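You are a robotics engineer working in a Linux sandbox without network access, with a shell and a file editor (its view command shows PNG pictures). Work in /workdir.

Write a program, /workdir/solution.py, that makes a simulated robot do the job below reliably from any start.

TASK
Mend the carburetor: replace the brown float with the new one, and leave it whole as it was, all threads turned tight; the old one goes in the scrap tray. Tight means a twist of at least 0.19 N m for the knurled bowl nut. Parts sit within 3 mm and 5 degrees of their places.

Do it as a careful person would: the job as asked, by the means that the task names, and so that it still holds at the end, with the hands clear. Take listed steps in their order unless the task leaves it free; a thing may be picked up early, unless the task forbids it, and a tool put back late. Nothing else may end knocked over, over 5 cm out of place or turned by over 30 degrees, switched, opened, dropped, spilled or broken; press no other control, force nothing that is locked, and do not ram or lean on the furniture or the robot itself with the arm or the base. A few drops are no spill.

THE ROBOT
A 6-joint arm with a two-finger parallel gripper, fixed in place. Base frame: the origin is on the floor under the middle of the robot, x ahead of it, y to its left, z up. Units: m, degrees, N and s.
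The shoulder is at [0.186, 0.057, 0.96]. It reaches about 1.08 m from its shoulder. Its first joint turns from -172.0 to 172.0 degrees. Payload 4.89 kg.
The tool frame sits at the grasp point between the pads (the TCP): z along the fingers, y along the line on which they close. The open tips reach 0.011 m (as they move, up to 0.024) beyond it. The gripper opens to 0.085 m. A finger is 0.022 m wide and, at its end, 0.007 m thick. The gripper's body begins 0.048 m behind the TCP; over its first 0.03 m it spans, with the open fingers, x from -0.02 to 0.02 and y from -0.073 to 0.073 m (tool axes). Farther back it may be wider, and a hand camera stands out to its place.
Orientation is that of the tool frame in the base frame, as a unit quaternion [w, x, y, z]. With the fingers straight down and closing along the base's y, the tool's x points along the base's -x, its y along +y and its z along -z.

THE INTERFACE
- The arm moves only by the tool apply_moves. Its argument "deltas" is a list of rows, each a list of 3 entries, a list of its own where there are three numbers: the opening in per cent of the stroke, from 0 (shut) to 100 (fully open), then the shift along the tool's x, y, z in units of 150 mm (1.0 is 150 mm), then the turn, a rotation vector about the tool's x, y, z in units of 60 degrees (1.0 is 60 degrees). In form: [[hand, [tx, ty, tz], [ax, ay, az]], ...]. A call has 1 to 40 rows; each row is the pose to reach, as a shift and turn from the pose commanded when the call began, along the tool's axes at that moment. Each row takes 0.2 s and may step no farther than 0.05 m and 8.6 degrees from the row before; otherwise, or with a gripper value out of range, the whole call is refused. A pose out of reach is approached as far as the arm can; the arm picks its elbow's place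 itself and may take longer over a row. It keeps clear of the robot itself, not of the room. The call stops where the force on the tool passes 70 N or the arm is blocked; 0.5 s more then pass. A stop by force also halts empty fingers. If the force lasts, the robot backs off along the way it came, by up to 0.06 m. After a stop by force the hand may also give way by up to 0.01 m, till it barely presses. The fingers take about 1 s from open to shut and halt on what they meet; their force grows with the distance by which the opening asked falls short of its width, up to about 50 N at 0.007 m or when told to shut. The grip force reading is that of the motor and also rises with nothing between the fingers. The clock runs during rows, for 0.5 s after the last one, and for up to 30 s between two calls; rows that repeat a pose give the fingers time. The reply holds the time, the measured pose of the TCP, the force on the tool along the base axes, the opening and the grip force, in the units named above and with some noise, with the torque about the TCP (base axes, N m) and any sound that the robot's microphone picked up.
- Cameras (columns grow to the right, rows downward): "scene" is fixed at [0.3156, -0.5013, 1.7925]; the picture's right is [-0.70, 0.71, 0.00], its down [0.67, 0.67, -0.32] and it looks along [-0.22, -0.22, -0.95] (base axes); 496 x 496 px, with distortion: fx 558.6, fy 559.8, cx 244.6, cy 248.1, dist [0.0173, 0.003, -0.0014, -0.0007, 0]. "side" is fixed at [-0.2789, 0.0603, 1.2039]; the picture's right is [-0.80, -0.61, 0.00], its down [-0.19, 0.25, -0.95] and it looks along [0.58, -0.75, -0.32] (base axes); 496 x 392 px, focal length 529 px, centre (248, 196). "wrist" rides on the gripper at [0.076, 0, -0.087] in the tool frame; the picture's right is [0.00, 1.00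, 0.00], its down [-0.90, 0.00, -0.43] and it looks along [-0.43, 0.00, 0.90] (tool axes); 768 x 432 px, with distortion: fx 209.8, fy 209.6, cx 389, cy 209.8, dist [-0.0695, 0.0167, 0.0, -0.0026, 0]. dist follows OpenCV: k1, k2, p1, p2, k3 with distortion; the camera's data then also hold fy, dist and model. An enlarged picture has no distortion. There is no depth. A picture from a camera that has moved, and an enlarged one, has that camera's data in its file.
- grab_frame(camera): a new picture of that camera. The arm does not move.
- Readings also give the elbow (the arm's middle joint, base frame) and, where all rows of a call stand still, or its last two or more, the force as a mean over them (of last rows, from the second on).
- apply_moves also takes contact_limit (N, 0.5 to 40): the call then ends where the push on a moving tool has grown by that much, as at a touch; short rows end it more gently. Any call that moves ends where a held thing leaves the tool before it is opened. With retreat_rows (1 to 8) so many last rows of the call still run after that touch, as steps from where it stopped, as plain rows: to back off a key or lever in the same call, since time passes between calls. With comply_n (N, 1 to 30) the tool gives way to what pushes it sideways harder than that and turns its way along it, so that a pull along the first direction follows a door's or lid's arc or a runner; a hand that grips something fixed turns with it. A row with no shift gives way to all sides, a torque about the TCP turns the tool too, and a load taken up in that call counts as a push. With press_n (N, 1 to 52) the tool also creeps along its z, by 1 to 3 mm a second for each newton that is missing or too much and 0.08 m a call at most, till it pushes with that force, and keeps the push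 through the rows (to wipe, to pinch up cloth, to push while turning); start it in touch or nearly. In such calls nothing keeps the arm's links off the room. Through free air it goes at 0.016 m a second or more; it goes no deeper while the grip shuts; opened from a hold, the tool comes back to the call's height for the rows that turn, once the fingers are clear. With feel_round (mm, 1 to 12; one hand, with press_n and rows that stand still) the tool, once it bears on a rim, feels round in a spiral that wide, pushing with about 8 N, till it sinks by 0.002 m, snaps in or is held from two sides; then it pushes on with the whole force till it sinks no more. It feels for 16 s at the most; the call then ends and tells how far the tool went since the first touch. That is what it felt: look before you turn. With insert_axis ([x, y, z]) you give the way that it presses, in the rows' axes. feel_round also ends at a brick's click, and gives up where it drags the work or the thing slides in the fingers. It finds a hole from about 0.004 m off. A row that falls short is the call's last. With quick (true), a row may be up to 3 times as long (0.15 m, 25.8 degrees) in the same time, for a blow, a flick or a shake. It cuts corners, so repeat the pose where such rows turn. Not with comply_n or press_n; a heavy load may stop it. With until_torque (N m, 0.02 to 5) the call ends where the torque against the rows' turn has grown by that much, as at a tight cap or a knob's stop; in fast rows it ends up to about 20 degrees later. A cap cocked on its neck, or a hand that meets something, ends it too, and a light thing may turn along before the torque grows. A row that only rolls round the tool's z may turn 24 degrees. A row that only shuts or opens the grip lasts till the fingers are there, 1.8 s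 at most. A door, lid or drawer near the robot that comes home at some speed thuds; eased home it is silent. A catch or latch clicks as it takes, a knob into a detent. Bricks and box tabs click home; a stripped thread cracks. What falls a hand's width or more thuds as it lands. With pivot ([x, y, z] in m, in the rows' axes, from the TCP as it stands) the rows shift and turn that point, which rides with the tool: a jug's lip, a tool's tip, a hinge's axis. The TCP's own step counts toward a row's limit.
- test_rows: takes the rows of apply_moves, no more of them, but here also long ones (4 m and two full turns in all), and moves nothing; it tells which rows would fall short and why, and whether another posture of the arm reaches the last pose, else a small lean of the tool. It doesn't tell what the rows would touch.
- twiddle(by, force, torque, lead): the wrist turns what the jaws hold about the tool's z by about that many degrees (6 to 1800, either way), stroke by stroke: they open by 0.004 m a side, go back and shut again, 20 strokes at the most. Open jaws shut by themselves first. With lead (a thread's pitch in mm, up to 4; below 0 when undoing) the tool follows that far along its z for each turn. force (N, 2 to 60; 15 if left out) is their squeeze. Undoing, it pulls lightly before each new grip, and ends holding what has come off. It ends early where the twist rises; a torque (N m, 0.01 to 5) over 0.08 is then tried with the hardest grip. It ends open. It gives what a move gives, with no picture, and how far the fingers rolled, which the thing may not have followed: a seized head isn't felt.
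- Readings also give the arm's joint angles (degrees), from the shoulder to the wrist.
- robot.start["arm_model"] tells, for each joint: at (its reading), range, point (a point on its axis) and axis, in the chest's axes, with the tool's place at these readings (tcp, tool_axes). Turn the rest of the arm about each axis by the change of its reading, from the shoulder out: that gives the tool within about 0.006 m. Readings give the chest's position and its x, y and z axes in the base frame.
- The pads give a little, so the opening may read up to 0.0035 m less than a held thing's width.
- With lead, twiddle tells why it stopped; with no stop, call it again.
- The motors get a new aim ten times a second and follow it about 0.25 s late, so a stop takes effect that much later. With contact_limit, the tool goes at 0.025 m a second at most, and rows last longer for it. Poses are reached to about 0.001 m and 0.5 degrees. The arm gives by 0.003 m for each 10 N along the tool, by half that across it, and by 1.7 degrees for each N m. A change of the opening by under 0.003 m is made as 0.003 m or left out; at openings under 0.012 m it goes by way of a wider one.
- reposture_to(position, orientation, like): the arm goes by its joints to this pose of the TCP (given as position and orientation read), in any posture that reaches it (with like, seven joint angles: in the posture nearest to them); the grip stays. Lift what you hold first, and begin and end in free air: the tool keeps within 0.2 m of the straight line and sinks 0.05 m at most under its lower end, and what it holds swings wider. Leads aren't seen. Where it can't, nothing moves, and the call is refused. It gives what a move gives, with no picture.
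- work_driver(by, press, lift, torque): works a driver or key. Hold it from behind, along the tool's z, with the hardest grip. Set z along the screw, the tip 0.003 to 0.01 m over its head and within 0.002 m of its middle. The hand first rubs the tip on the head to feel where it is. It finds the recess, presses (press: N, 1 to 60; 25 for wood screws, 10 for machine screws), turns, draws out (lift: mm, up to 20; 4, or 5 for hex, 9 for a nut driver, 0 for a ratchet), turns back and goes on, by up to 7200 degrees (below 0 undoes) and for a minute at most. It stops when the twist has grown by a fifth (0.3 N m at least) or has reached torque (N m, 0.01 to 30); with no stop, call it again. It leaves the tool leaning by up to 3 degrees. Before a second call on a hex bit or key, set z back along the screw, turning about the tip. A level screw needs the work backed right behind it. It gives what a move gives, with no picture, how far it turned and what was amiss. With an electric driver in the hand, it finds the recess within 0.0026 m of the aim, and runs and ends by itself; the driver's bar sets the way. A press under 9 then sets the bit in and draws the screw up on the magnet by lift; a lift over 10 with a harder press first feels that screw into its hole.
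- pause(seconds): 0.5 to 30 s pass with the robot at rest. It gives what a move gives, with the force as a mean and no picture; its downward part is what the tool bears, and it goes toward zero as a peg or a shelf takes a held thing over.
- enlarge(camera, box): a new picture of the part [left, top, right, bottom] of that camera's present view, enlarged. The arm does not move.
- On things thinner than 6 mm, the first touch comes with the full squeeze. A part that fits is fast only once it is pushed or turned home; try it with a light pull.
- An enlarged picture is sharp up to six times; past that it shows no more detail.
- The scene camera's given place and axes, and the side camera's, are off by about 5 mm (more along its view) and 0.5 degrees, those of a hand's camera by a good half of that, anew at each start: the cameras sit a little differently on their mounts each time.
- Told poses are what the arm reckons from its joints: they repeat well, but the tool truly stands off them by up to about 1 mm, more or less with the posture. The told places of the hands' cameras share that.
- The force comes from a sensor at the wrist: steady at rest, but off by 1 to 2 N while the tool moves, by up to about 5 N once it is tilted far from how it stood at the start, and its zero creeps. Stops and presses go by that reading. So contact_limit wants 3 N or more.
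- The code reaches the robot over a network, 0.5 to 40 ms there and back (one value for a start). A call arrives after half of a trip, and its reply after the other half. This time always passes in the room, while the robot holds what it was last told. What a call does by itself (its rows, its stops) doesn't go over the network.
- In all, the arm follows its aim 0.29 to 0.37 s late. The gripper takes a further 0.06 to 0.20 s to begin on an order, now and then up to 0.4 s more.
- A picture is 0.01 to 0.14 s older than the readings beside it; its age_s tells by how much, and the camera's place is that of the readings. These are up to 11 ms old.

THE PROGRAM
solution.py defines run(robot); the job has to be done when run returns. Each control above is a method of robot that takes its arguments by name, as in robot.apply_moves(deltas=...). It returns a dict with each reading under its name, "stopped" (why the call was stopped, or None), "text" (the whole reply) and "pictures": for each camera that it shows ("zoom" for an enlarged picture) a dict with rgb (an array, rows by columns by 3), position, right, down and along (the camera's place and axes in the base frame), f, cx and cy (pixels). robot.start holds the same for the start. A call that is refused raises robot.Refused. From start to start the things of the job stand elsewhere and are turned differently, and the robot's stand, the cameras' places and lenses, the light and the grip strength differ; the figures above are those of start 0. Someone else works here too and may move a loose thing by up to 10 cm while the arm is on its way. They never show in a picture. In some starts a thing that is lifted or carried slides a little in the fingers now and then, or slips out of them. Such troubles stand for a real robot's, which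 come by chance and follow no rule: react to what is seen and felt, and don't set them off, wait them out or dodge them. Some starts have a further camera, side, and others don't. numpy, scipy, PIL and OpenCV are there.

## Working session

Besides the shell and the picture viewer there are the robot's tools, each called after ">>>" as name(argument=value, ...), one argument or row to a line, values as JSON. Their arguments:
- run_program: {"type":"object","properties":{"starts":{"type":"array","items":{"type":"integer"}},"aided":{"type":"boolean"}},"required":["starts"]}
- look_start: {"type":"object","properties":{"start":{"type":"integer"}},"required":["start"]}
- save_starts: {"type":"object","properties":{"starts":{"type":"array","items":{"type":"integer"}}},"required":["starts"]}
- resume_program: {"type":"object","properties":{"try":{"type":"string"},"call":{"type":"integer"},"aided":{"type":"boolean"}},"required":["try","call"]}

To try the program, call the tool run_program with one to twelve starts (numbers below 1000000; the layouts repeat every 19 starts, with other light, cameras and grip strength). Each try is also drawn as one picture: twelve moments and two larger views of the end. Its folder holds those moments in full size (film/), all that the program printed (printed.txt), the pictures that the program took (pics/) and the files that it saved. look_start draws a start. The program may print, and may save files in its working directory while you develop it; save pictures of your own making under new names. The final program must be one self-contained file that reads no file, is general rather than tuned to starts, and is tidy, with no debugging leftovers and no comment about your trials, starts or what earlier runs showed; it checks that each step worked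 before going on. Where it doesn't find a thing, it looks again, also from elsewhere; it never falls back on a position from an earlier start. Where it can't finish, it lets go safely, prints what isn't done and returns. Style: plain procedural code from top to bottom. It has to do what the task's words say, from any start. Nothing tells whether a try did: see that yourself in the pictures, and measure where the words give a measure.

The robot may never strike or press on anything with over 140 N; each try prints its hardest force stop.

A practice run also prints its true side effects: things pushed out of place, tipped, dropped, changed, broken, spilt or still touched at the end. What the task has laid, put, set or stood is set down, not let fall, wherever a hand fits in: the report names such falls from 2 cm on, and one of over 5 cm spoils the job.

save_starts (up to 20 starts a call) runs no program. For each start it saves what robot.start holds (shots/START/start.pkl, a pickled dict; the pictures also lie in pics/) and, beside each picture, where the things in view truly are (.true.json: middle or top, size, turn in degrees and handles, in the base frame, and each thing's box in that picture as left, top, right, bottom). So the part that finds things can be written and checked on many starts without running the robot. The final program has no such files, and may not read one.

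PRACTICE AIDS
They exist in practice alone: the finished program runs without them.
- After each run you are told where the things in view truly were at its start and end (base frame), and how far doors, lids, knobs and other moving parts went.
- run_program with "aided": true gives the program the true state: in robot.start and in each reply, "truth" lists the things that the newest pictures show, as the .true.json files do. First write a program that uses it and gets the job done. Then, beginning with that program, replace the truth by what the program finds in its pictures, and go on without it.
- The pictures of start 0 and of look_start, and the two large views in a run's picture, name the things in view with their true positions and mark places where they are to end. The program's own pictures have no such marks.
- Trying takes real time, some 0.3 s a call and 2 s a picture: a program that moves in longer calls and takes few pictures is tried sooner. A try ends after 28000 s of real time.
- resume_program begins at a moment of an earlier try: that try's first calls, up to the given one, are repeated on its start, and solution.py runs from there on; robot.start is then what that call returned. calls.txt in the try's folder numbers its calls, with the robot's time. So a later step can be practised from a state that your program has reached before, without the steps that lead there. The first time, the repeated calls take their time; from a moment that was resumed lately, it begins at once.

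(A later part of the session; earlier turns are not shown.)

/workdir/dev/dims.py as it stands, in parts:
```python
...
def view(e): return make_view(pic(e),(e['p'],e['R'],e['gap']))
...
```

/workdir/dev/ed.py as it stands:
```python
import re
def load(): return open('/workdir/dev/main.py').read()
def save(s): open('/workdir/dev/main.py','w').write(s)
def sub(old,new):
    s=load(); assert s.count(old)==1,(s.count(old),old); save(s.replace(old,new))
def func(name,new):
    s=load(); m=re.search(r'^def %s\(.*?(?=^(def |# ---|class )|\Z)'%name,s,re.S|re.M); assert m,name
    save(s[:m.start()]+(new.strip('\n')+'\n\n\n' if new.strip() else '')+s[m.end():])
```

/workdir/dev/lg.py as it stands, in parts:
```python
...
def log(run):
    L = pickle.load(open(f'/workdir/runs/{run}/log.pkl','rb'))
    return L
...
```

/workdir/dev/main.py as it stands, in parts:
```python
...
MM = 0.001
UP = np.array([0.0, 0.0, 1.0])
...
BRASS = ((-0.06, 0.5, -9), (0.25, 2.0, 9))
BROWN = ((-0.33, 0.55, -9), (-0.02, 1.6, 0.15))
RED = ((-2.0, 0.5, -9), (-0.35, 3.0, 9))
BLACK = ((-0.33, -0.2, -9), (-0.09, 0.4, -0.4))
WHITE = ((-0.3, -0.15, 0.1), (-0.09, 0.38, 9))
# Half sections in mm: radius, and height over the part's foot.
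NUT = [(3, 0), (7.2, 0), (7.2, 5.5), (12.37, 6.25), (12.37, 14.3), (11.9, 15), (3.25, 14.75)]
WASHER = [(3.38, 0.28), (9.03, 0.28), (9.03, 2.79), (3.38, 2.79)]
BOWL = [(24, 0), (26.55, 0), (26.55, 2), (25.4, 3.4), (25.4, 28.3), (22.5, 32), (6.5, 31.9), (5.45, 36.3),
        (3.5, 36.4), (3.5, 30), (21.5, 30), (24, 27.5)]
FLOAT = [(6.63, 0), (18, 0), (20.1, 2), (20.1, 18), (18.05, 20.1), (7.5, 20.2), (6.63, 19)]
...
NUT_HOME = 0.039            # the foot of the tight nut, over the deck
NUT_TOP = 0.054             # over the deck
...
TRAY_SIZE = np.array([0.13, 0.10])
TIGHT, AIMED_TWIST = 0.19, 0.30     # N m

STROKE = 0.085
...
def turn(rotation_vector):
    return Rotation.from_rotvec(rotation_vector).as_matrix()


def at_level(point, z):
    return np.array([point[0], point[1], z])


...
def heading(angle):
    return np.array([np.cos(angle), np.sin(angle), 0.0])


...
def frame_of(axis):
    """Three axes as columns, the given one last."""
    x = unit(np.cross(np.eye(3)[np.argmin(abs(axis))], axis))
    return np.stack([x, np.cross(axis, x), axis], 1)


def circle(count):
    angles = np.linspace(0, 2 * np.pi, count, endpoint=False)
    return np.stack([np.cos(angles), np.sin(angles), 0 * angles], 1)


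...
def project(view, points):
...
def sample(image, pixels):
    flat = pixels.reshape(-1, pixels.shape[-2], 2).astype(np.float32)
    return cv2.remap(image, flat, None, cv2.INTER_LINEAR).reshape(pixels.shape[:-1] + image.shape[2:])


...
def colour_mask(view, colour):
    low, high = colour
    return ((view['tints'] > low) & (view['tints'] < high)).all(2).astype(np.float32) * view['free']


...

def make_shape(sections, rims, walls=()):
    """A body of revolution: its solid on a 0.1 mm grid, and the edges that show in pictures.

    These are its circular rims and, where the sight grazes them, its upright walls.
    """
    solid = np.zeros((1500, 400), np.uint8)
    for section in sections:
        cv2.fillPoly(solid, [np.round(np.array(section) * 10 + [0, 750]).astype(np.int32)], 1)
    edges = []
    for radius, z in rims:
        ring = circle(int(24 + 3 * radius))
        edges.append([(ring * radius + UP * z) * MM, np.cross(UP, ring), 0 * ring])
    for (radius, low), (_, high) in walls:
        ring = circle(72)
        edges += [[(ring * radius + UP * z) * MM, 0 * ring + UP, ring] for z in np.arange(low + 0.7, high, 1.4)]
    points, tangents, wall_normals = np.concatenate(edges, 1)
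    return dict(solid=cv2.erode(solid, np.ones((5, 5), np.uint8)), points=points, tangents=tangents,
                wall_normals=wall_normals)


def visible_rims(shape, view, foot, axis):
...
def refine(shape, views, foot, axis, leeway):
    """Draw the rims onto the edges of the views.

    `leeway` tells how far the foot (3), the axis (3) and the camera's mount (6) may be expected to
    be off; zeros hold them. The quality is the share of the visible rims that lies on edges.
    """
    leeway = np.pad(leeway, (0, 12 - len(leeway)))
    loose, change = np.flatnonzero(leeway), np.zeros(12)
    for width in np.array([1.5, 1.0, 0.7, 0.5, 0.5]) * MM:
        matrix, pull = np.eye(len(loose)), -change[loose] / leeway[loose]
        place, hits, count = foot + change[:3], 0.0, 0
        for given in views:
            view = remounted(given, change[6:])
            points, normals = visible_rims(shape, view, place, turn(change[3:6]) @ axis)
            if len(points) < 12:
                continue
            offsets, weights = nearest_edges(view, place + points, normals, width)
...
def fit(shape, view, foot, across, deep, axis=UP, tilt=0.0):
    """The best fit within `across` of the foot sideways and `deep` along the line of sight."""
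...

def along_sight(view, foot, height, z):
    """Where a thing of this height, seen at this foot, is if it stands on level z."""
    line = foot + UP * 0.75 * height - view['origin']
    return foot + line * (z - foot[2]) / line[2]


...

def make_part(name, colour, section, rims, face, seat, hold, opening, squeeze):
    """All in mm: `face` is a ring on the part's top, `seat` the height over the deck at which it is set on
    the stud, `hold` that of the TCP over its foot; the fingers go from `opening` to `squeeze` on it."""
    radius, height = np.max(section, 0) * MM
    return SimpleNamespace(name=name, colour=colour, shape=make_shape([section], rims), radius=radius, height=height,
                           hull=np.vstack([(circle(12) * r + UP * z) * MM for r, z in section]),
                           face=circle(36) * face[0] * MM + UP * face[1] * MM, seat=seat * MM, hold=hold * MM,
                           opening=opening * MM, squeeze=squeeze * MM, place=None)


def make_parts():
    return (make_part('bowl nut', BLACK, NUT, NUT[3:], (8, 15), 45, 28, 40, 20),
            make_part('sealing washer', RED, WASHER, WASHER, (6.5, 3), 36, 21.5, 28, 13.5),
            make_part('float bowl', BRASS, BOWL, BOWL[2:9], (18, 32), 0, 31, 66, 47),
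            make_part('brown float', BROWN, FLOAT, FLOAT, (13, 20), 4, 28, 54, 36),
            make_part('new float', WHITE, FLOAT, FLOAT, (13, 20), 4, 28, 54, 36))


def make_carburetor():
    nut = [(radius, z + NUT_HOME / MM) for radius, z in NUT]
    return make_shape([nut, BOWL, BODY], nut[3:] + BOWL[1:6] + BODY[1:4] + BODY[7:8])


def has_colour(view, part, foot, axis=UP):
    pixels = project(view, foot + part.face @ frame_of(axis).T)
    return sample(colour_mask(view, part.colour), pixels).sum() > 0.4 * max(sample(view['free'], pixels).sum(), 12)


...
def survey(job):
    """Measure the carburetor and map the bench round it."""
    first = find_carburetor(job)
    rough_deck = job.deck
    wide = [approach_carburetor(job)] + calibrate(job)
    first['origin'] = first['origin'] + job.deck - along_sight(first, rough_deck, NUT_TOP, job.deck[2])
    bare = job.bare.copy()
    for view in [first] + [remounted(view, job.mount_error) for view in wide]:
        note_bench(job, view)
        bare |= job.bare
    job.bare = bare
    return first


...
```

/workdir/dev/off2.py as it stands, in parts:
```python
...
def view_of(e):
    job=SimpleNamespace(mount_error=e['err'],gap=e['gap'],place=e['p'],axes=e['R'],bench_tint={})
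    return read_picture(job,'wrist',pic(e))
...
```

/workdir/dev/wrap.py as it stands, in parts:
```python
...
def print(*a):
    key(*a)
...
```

View /tmp/m1.png

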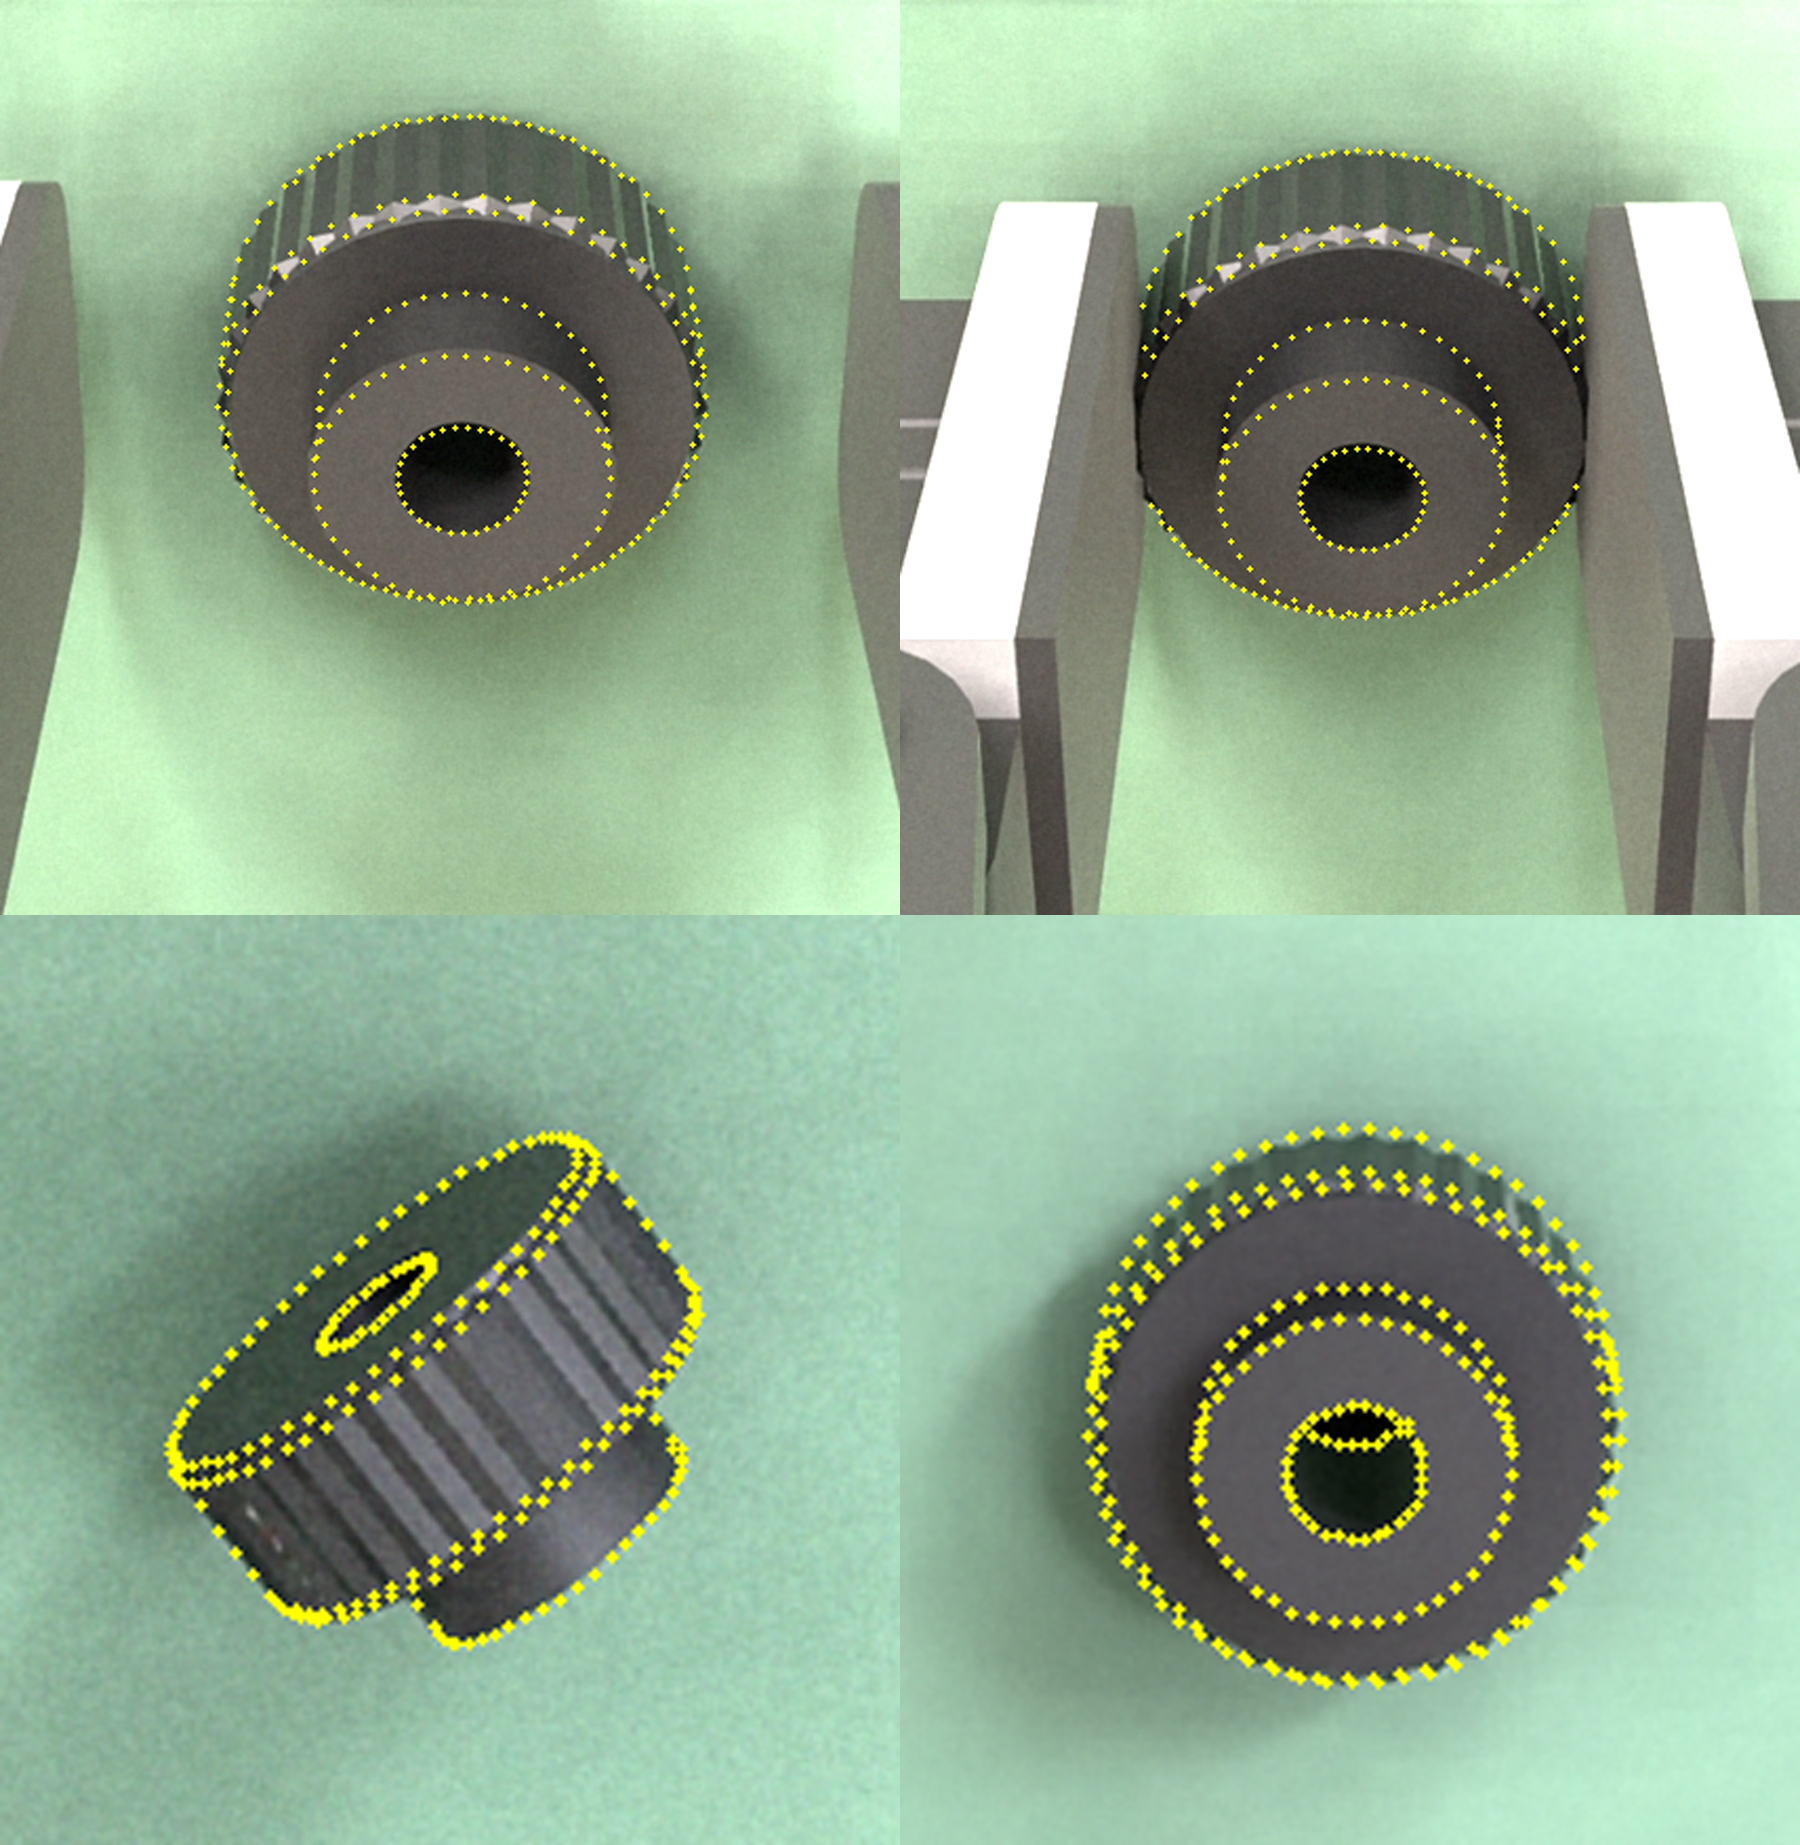

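```bash
cd /workdir && python - <<'E'
import sys; sys.path.insert(0,'dev')
from ed import *
sub("NUT = [(3, 0), (7.2, 0), (7.2, 5.5), (12.37, 6.25), (12.37, 14.3), (11.9, 15), (3.25, 14.75)]",
    "NUT = [(3.2, 0), (7.4, 0), (7.4, 5.8), (11.7, 5.8), (12.37, 6.25), (12.37, 14.3), (11.9, 15), (3.25, 14.75)]")
sub("nut[3:] + BOWL[1:6]","nut[4:] + BOWL[1:6]")
func('make_shape','''
def make_shape(sections, rims, walls=()):
    """A body of revolution: its solid on a 0.1 mm grid, and the edges that show in pictures.

    These are its circular rims and, where the sight grazes them, its cylindrical walls.
    """
    solid = np.zeros((1500, 400), np.uint8)
    for section in sections:
        cv2.fillPoly(solid, [np.round(np.array(section) * 10 + [0, 750]).astype(np.int32)], 1)
    edges = []
    for radius, z in rims:
        ring = circle(int(24 + 3 * radius))
        edges.append([(ring * radius + UP * z) * MM, np.cross(UP, ring), 0 * ring])
    for radius, low, high in walls:
        ring = circle(72)
        edges += [[(ring * radius + UP * z) * MM, 0 * ring + UP, ring] for z in np.arange(low + 0.7, high, 1.4)]
    points, tangents, wall_normals = np.concatenate(edges, 1)
    return dict(solid=cv2.erode(solid, np.ones((5, 5), np.uint8)), points=points, tangents=tangents,
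                wall_normals=wall_normals)
''')
func('along_sight','''
def along_sight(view, foot, middle, z):
    """Where the foot of a thing, seen with this foot and middle, is if it lies on level z."""
    line = middle - view['origin']
    return foot + line * (z - foot[2]) / line[2]
''')
sub("along_sight(first, rough_deck, NUT_TOP, job.deck[2])","along_sight(first, rough_deck, rough_deck + UP * NUT_HOME, job.deck[2])")
func('make_part','''
def make_part(name, colour, section, tilts, face, seat, hold, opening, squeeze):
    """`tilts` are those at which it can lie, in degrees. The rest is in mm: `face` is a ring on the part's
    top, `seat` the height over the deck at which it is set on the stud, `hold` that of the TCP over its
    foot; the fingers go from `opening` to `squeeze` on it, and bear on its longest wall, about its waist."""
    radius, height = np.max(section, 0) * MM
    walls = [(r, low, high) for (r, low), (upper_r, high) in zip(section, section[1:]) if r == upper_r and high > low]
    _, low, high = max(walls, key=lambda wall: wall[2] - wall[1])
    return SimpleNamespace(name=name, colour=colour, shape=make_shape([section], section, walls), tilts=tilts,
                           hull=np.vstack([(circle(24) * r + UP * z) * MM for r, z in section]),
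                           face=circle(36) * face[0] * MM + UP * face[1] * MM, radius=radius, height=height,
                           waist=(low + high) / 2 * MM, seat=seat * MM, hold=hold * MM, opening=opening * MM,
                           squeeze=squeeze * MM, place=None, axis=UP)
''')
func('make_parts','''
def make_parts():
    return (make_part('bowl nut', BLACK, NUT, (0, 50, 90, 180), (8, 15), 45, 28, 40, 20),
            make_part('sealing washer', RED, WASHER, (0,), (6.5, 3), 36, 21.5, 28, 13.5),
            make_part('float bowl', BRASS, BOWL, (0, 90, 166, 180), (18, 32), 0, 31, 66, 47),
            make_part('brown float', BROWN, FLOAT, (0, 90), (13, 20), 4, 28, 54, 36),
            make_part('new float', WHITE, FLOAT, (0, 90), (13, 20), 4, 28, 54, 36))
''')
func('has_colour','''
def tilt_of(axis):
    return np.degrees(np.arccos(np.clip(axis[2], -1, 1)))


def foot_height(part, axis):
    """How high over the ground the part's foot is when it lies with this axis."""
    return max(-(part.hull @ frame_of(axis)[2]).min(), 0.0)


def has_colour(view, part, foot, axis=UP):
    """Whether the part's colour shows on its top or, where it is tipped, round its waist."""
    ring = part.face if tilt_of(axis) < TIPPED else part.face * [1, 1, 0] + UP * part.waist
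    pixels = project(view, foot + ring @ frame_of(axis).T)
    return sample(colour_mask(view, part.colour), pixels).sum() > 0.4 * max(sample(view['free'], pixels).sum(), 12)


def match_outline(view, likeness, part, foot, axis):
    """Slide the part's outline over a quarter-size map of its colour; returns the best merit, with that pose."""
    pixels = project(view, foot + part.hull @ frame_of(axis).T) / 4
    corner = pixels.min(0)
    pattern = np.zeros(np.int32(pixels.max(0) - corner + 2)[::-1], np.float32)
    cv2.fillConvexPoly(pattern, cv2.convexHull(np.int32((pixels - corner) * 8)), 1, shift=3)
    merits = cv2.filter2D(likeness, -1, pattern, anchor=(0, 0), borderType=cv2.BORDER_CONSTANT)
    _, merit, _, best = cv2.minMaxLoc(merits)
    shift = 4 * (best - corner) / view['focal'] * ((foot - view['origin']) @ view['axes'][2])
    return merit, foot + shift @ view['axes'][:2], axis


def fit_any_way(view, part, ground):
    """The best fit among all the ways in which the part can lie near a point of the ground."""
    likeness = 2 * colour_mask(view, part.colour) - view['free']
    likeness, fits = cv2.resize(likeness, None, fx=0.25, fy=0.25, interpolation=cv2.INTER_AREA), []
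    for tilt in part.tilts:
        matches = []
        for angle in np.radians(range(0, 360, 10) if tilt % 180 else [0]):
            axis = turn(np.radians(tilt) * heading(angle)) @ UP
            foot = at_level(ground - axis * part.waist, ground[2] + foot_height(part, axis))
            matches.append(match_outline(view, likeness, part, foot, axis))
        for _, foot, axis in sorted(matches, key=lambda match: -match[0])[:4]:
            fits.append(fit(part.shape, view, foot, 0.003, 0.012, axis, 10 if tilt % 180 else 0))
    return max(fits, key=lambda found: found.quality)
''')
sub("TIGHT, AIMED_TWIST = 0.19, 0.30     # N m","TIGHT, AIMED_TWIST = 0.19, 0.30     # N m\nTIPPED = 25                 # degrees of tilt")
sub("for width in np.array([1.5, 1.0, 0.7, 0.5, 0.5]) * MM:","for width in np.array([1.5] * (3 if leeway[3] else 1) + [1.0, 0.7, 0.5, 0.5]) * MM:")
E
cat > dev/off4.py <<'E'
import sys, time, glob; sys.path.insert(0,'/workdir/dev')
from lg import log, pic, sheet
import main
from main import *
from off2 import view_of, draw
nut,washer,bowl,old,new=parts=make_parts()
NAMES={'bowl nut':'knurled bowl nut','sealing washer':'red sealing washer'}
FITS=[]
_fit=main.fit
def spy(*a,**k):
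    r=_fit(*a,**k); FITS.append(r); return r
main.fit=spy
for run in sys.argv[2:]:
    for i,e in enumerate(log(run)):
        if 'dist' in e['meta'] or e['cam']!='wrist': continue
        if not ('tipped' in e['tag'] or 'find' in e['tag']): continue
        ps=[p for p in parts if e['tag'].endswith(p.name)]
        if not ps or sys.argv[1] not in ps[0].name: continue
        part=ps[0]; ts=[t for t in e['truth'] if t['name']==NAMES.get(part.name,part.name)]
        if not ts: continue
        t=ts[0]; c=np.array(t['centre']); v=view_of(e); px=project(v,c)
        if not (100<px[0]<668 and 60<px[1]<372): continue
        ground=at_level(c+[0.003,-0.002,0],0.7405 if c[2]<0.78 else c[2]-part.height/2)
        FITS.clear(); t0=time.time(); f=fit_any_way(v,part,ground)
        oth=[g for g in FITS if (abs(g.axis@f.axis) if part in (old,new) else g.axis@f.axis)<0.95]
        g=max(oth,key=lambda g:g.quality) if oth else f
        tt=t['tilt'] if part in (nut,bowl) or t['tilt']<170 else 0
        print('  ' if abs(tilt_of(f.axis)-tt)<5 else 'XX',run,i,part.name,'z %.3f'%c[2],t['tilt'],'-> %.0f q %.2f'%(tilt_of(f.axis),f.quality),has_colour(v,part,f.foot,f.axis),((f.foot+f.axis*part.height/2-c)*1000).round(1),'| next %.0f q %.2f  %.1fs'%(tilt_of(g.axis),g.quality,time.time()-t0))
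E
python dev/off4.py nut $(ls runs | grep "^01[78]") > /tmp/nut.txt & python dev/off4.py float $(ls runs | grep "^018") 017_start10 017_start16 017_start2 > /tmp/fl.txt; wait; cat /tmp/nut.txt; grep -c . /tmp/fl.txt; grep "XX\|False" /tmp/fl.txt; awk '{for(i=1;i<=NF;i++) if($i=="q"){if($(i+1)<0.7) print; break}}' /tmp/fl.txt
```

```text
   017_start10 15 bowl nut z 0.854 0 -> 0 q 0.92 True [ 0.4 -0.7  1.3] | next 180 q 0.58  1.1s
   017_start10 23 bowl nut z 0.747 0 -> 0 q 0.79 True [-0.3 -0.2  3. ] | next 41 q 0.45  1.1s
   017_start10 70 bowl nut z 0.747 0 -> 0 q 0.76 True [-0.7 -0.2  4.1] | next 180 q 0.40  0.8s
   017_start10 77 bowl nut z 0.747 180 -> 180 q 0.77 True [-0.  -0.4  2.6] | next 0 q 0.69  0.9s
   017_start10 91 bowl nut z 0.854 180 -> 180 q 0.79 True [-0.1 -0.4  2.2] | next 0 q 0.77  0.9s
   017_start11 13 bowl nut z 0.854 0 -> 0 q 0.95 True [-0.6 -0.4  0.5] | next 180 q 0.60  0.8s
   017_start11 21 bowl nut z 0.747 0 -> 0 q 0.81 True [-1.2 -0.1  2.9] | next 41 q 0.47  0.8s
   017_start11 68 bowl nut z 0.747 0 -> 0 q 0.79 True [-0.9 -0.   2.7] | next 40 q 0.43  0.8s
   017_start11 73 bowl nut z 0.860 0 -> 0 q 0.93 True [-0.4 -0.4  0.4] | next 180 q 0.61  0.9s
   017_start12 13 bowl nut z 0.854 0 -> 0 q 0.90 True [ 0.  -0.   0.1] | next 41 q 0.56  1.0s
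   017_start12 21 bowl nut z 0.747 0 -> 0 q 0.80 True [-0.1  0.1  1.4] | next 180 q 0.42  0.9s
   017_start12 68 bowl nut z 0.747 0 -> 0 q 0.75 True [-0.5  0.2  1.6] | next 180 q 0.42  0.8s
   017_start12 73 bowl nut z 0.860 0 -> 0 q 0.92 True [0.  0.1 0.1] | next 180 q 0.58  0.9s
   017_start15 13 bowl nut z 0.854 0 -> 0 q 0.92 True [0.2 0.3 0.3] | next 44 q 0.57  0.9s
   017_start15 21 bowl nut z 0.747 0 -> 0 q 0.76 True [0.4 0.2 1.7] | next 42 q 0.40  0.8s
   017_start15 75 bowl nut z 0.747 0 -> 0 q 0.82 True [-0.2  0.2  2.5] | next 41 q 0.46  0.8s
   017_start15 79 bowl nut z 0.753 90 -> 89 q 0.65 True [-0.2  0.5 -0.3] | next 49 q 0.46  0.8s
   017_start15 82 bowl nut z 0.753 90 -> 91 q 0.66 True [ 1.6  0.4 -6.9] | next 50 q 0.42  0.7s
   017_start15 101 bowl nut z 0.753 90 -> 91 q 0.65 True [-0.2  0.8 -0. ] | next 51 q 0.45  0.7s
   017_start16 13 bowl nut z 0.854 0 -> 0 q 0.91 True [ 0.  -1.4  0. ] | next 180 q 0.55  0.9s
   017_start16 21 bowl nut z 0.747 0 -> 0 q 0.77 True [-0.6 -0.4  2. ] | next 180 q 0.39  0.8s
   017_start16 75 bowl nut z 0.747 0 -> 0 q 0.74 True [-0.8 -0.7  2.2] | next 180 q 0.38  0.8s
   017_start16 80 bowl nut z 0.860 0 -> 0 q 0.94 True [-0.1 -1.5  0.2] | next 180 q 0.57  1.1s
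   017_start17 15 bowl nut z 0.854 0 -> 0 q 0.93 True [0.3 0.1 0.9] | next 180 q 0.59  1.1s
   017_start17 22 bowl nut z 0.747 0 -> 0 q 0.81 True [-0.6 -0.   2.9] | next 39 q 0.49  0.9s
   017_start17 69 bowl nut z 0.747 0 -> 0 q 0.84 True [-0.7  0.   2.8] | next 39 q 0.47  0.9s
   017_start17 74 bowl nut z 0.860 0 -> 0 q 0.92 True [ 0.3 -0.   0.6] | next 180 q 0.58  1.2s
   017_start19 13 bowl nut z 0.854 0 -> 0 q 0.91 True [-0.5  0.2  0.1] | next 45 q 0.57  1.5s
   017_start19 24 bowl nut z 0.747 0 -> 0 q 0.77 True [-0.3  0.4  1.7] | next 180 q 0.41  1.4s
   017_start19 87 bowl nut z 0.747 0 -> 0 q 0.79 True [-0.3  0.6  2.4] | next 180 q 0.39  1.3s
   017_start19 92 bowl nut z 0.860 0 -> 0 q 0.91 True [-0.5  0.2  0.4] | next 42 q 0.56  1.5s
   017_start2 15 bowl nut z 0.854 0 -> 0 q 0.93 True [ 0.1 -0.3  0. ] | next 43 q 0.56  1.0s
   017_start2 23 bowl nut z 0.747 0 -> 0 q 0.82 True [-0.6 -0.7  1.2] | next 180 q 0.43  0.9s
   017_start2 70 bowl nut z 0.747 0 -> 0 q 0.85 True [-1.  -0.3  2.5] | next 180 q 0.44  1.2s
   017_start2 76 bowl nut z 0.747 0 -> 0 q 0.82 True [ 0.1 -1.  -0.1] | next 180 q 0.42  1.4s
   017_start2 81 bowl nut z 0.860 0 -> 0 q 0.93 True [ 0.2 -0.2 -0.5] | next 180 q 0.58  1.5s
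   017_start20 13 bowl nut z 0.854 0 -> 0 q 0.91 True [-0.6 -1.3  0.8] | next 43 q 0.56  1.4s
   017_start20 21 bowl nut z 0.747 0 -> 0 q 0.78 True [-1.  -0.8  2.9] | next 180 q 0.41  1.3s
   017_start20 68 bowl nut z 0.747 0 -> 0 q 0.78 True [-1.  -0.7  2.8] | next 180 q 0.41  1.3s
   017_start20 73 bowl nut z 0.860 0 -> 0 q 0.91 True [-0.8 -1.1  0.9] | next 180 q 0.57  1.3s
   017_start4 13 bowl nut z 0.854 0 -> 0 q 0.93 True [ 0.4 -0.2 -0.2] | next 180 q 0.56  1.5s
   017_start4 21 bowl nut z 0.747 0 -> 0 q 0.86 True [-0.4 -0.1  1.6] | next 180 q 0.41  1.2s
   017_start4 74 bowl nut z 0.747 0 -> 0 q 0.84 True [-0.2 -0.1  1.5] | next 180 q 0.40  1.1s
   017_start4 79 bowl nut z 0.860 0 -> 0 q 0.92 True [ 0.3 -0.3  0. ] | next 180 q 0.58  1.4s
   017_start5 13 bowl nut z 0.854 0 -> 0 q 0.91 True [ 0.4 -0.3 -0.1] | next 43 q 0.57  1.5s
   017_start5 21 bowl nut z 0.747 0 -> 0 q 0.82 True [-0.5 -0.4  1.4] | next 40 q 0.46  1.4s
   017_start5 68 bowl nut z 0.747 0 -> 0 q 0.80 True [-0.5 -0.5  1.8] | next 180 q 0.42  1.0s
   017_start5 73 bowl nut z 0.860 0 -> 0 q 0.89 True [ 0.7 -0.3 -0.1] | next 42 q 0.59  1.3s
   017_start7 13 bowl nut z 0.854 0 -> 0 q 0.89 True [-0.2 -0.4  0.5] | next 45 q 0.55  1.0s
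   017_start7 21 bowl nut z 0.747 0 -> 0 q 0.75 True [0.1 0.6 2.2] | next 39 q 0.41  1.0s
   017_start7 81 bowl nut z 0.747 0 -> 0 q 0.77 True [-0.1  1.   3.9] | next 38 q 0.39  0.9s
   017_start7 86 bowl nut z 0.860 0 -> 0 q 0.91 True [-0.2 -0.3  0.7] | next 180 q 0.55  1.3s
   018_start13 13 bowl nut z 0.854 0 -> 0 q 0.92 True [-0.4 -0.9  1.7] | next 180 q 0.57  1.0s
   018_start13 21 bowl nut z 0.747 0 -> 0 q 0.75 True [-0.  -0.6  3.4] | next 180 q 0.39  0.9s
   018_start13 44 bowl nut z 0.747 0 -> 0 q 0.76 True [-0.3 -0.7  4.3] | next 180 q 0.36  0.9s
   018_start3 15 bowl nut z 0.854 0 -> 0 q 0.91 True [0.  0.3 1.3] | next 44 q 0.57  1.0s
   018_start3 23 bowl nut z 0.747 0 -> 0 q 0.82 True [-0.6  0.2  2.4] | next 180 q 0.42  1.4s
   018_start3 46 bowl nut z 0.747 0 -> 0 q 0.80 True [-0.3  0.1  2.3] | next 180 q 0.44  1.5s
   018_start3 50 bowl nut z 0.753 90 -> 89 q 0.70 True [0.7 0.  0. ] | next 52 q 0.42  1.4s
   018_start3 52 bowl nut z 0.753 90 -> 90 q 0.73 True [ 0.2 -0.3  2.4] | next 47 q 0.43  0.9s
   018_start3 54 bowl nut z 0.753 90 -> 91 q 0.66 True [ 0.5 -0.3  0. ] | next 49 q 0.55  1.0s
   018_start8 13 bowl nut z 0.854 0 -> 0 q 0.92 True [-0.  -0.3 -0.2] | next 43 q 0.55  1.0s
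   018_start8 21 bowl nut z 0.747 0 -> 0 q 0.80 True [-1.3  0.   1.5] | next 180 q 0.42  0.9s
   018_start8 44 bowl nut z 0.747 0 -> 0 q 0.77 True [-1.2  0.1  0.9] | next 180 q 0.43  1.0s
   018_start8 48 bowl nut z 0.747 180 -> 180 q 0.80 True [-0.8 -0.3  1.6] | next 0 q 0.69  1.1s
   018_start8 50 bowl nut z 0.747 180 -> 180 q 0.78 True [-0.7 -0.7  1.3] | next 0 q 0.64  1.1s
   018_start8 52 bowl nut z 0.747 180 -> 180 q 0.76 True [-0.7 -0.3  0.2] | next 0 q 0.64  1.0s
   018_start9 13 bowl nut z 0.854 0 -> 0 q 0.89 True [0.1 0.4 0.3] | next 42 q 0.60  1.0s
   018_start9 21 bowl nut z 0.747 0 -> 0 q 0.79 True [-0.9  0.7  2.5] | next 180 q 0.43  1.0s
   018_start9 44 bowl nut z 0.747 0 -> 0 q 0.79 True [-0.9  0.7  1.7] | next 40 q 0.51  1.1s
   018_start9 48 bowl nut z 0.747 180 -> 180 q 0.77 True [-0.4  0.6  1.7] | next 0 q 0.66  1.1s
   018_start9 50 bowl nut z 0.747 180 -> 180 q 0.79 True [-0.3  0.6  1.4] | next 0 q 0.66  0.8s
   018_start9 52 bowl nut z 0.747 180 -> 180 q 0.76 True [-0.1  0.9  1. ] | next 0 q 0.64  1.2s
117
   018_start9 90 new float z 0.760 90 -> 88 q 0.48 True [-0.8  2.2 -3.1] | next 0 q 0.13  0.5s
   017_start10 54 new float z 0.822 0 -> 0 q 0.66 True [ 0.6 -0.5  1.2] | next 93 q 0.29  0.5s
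```

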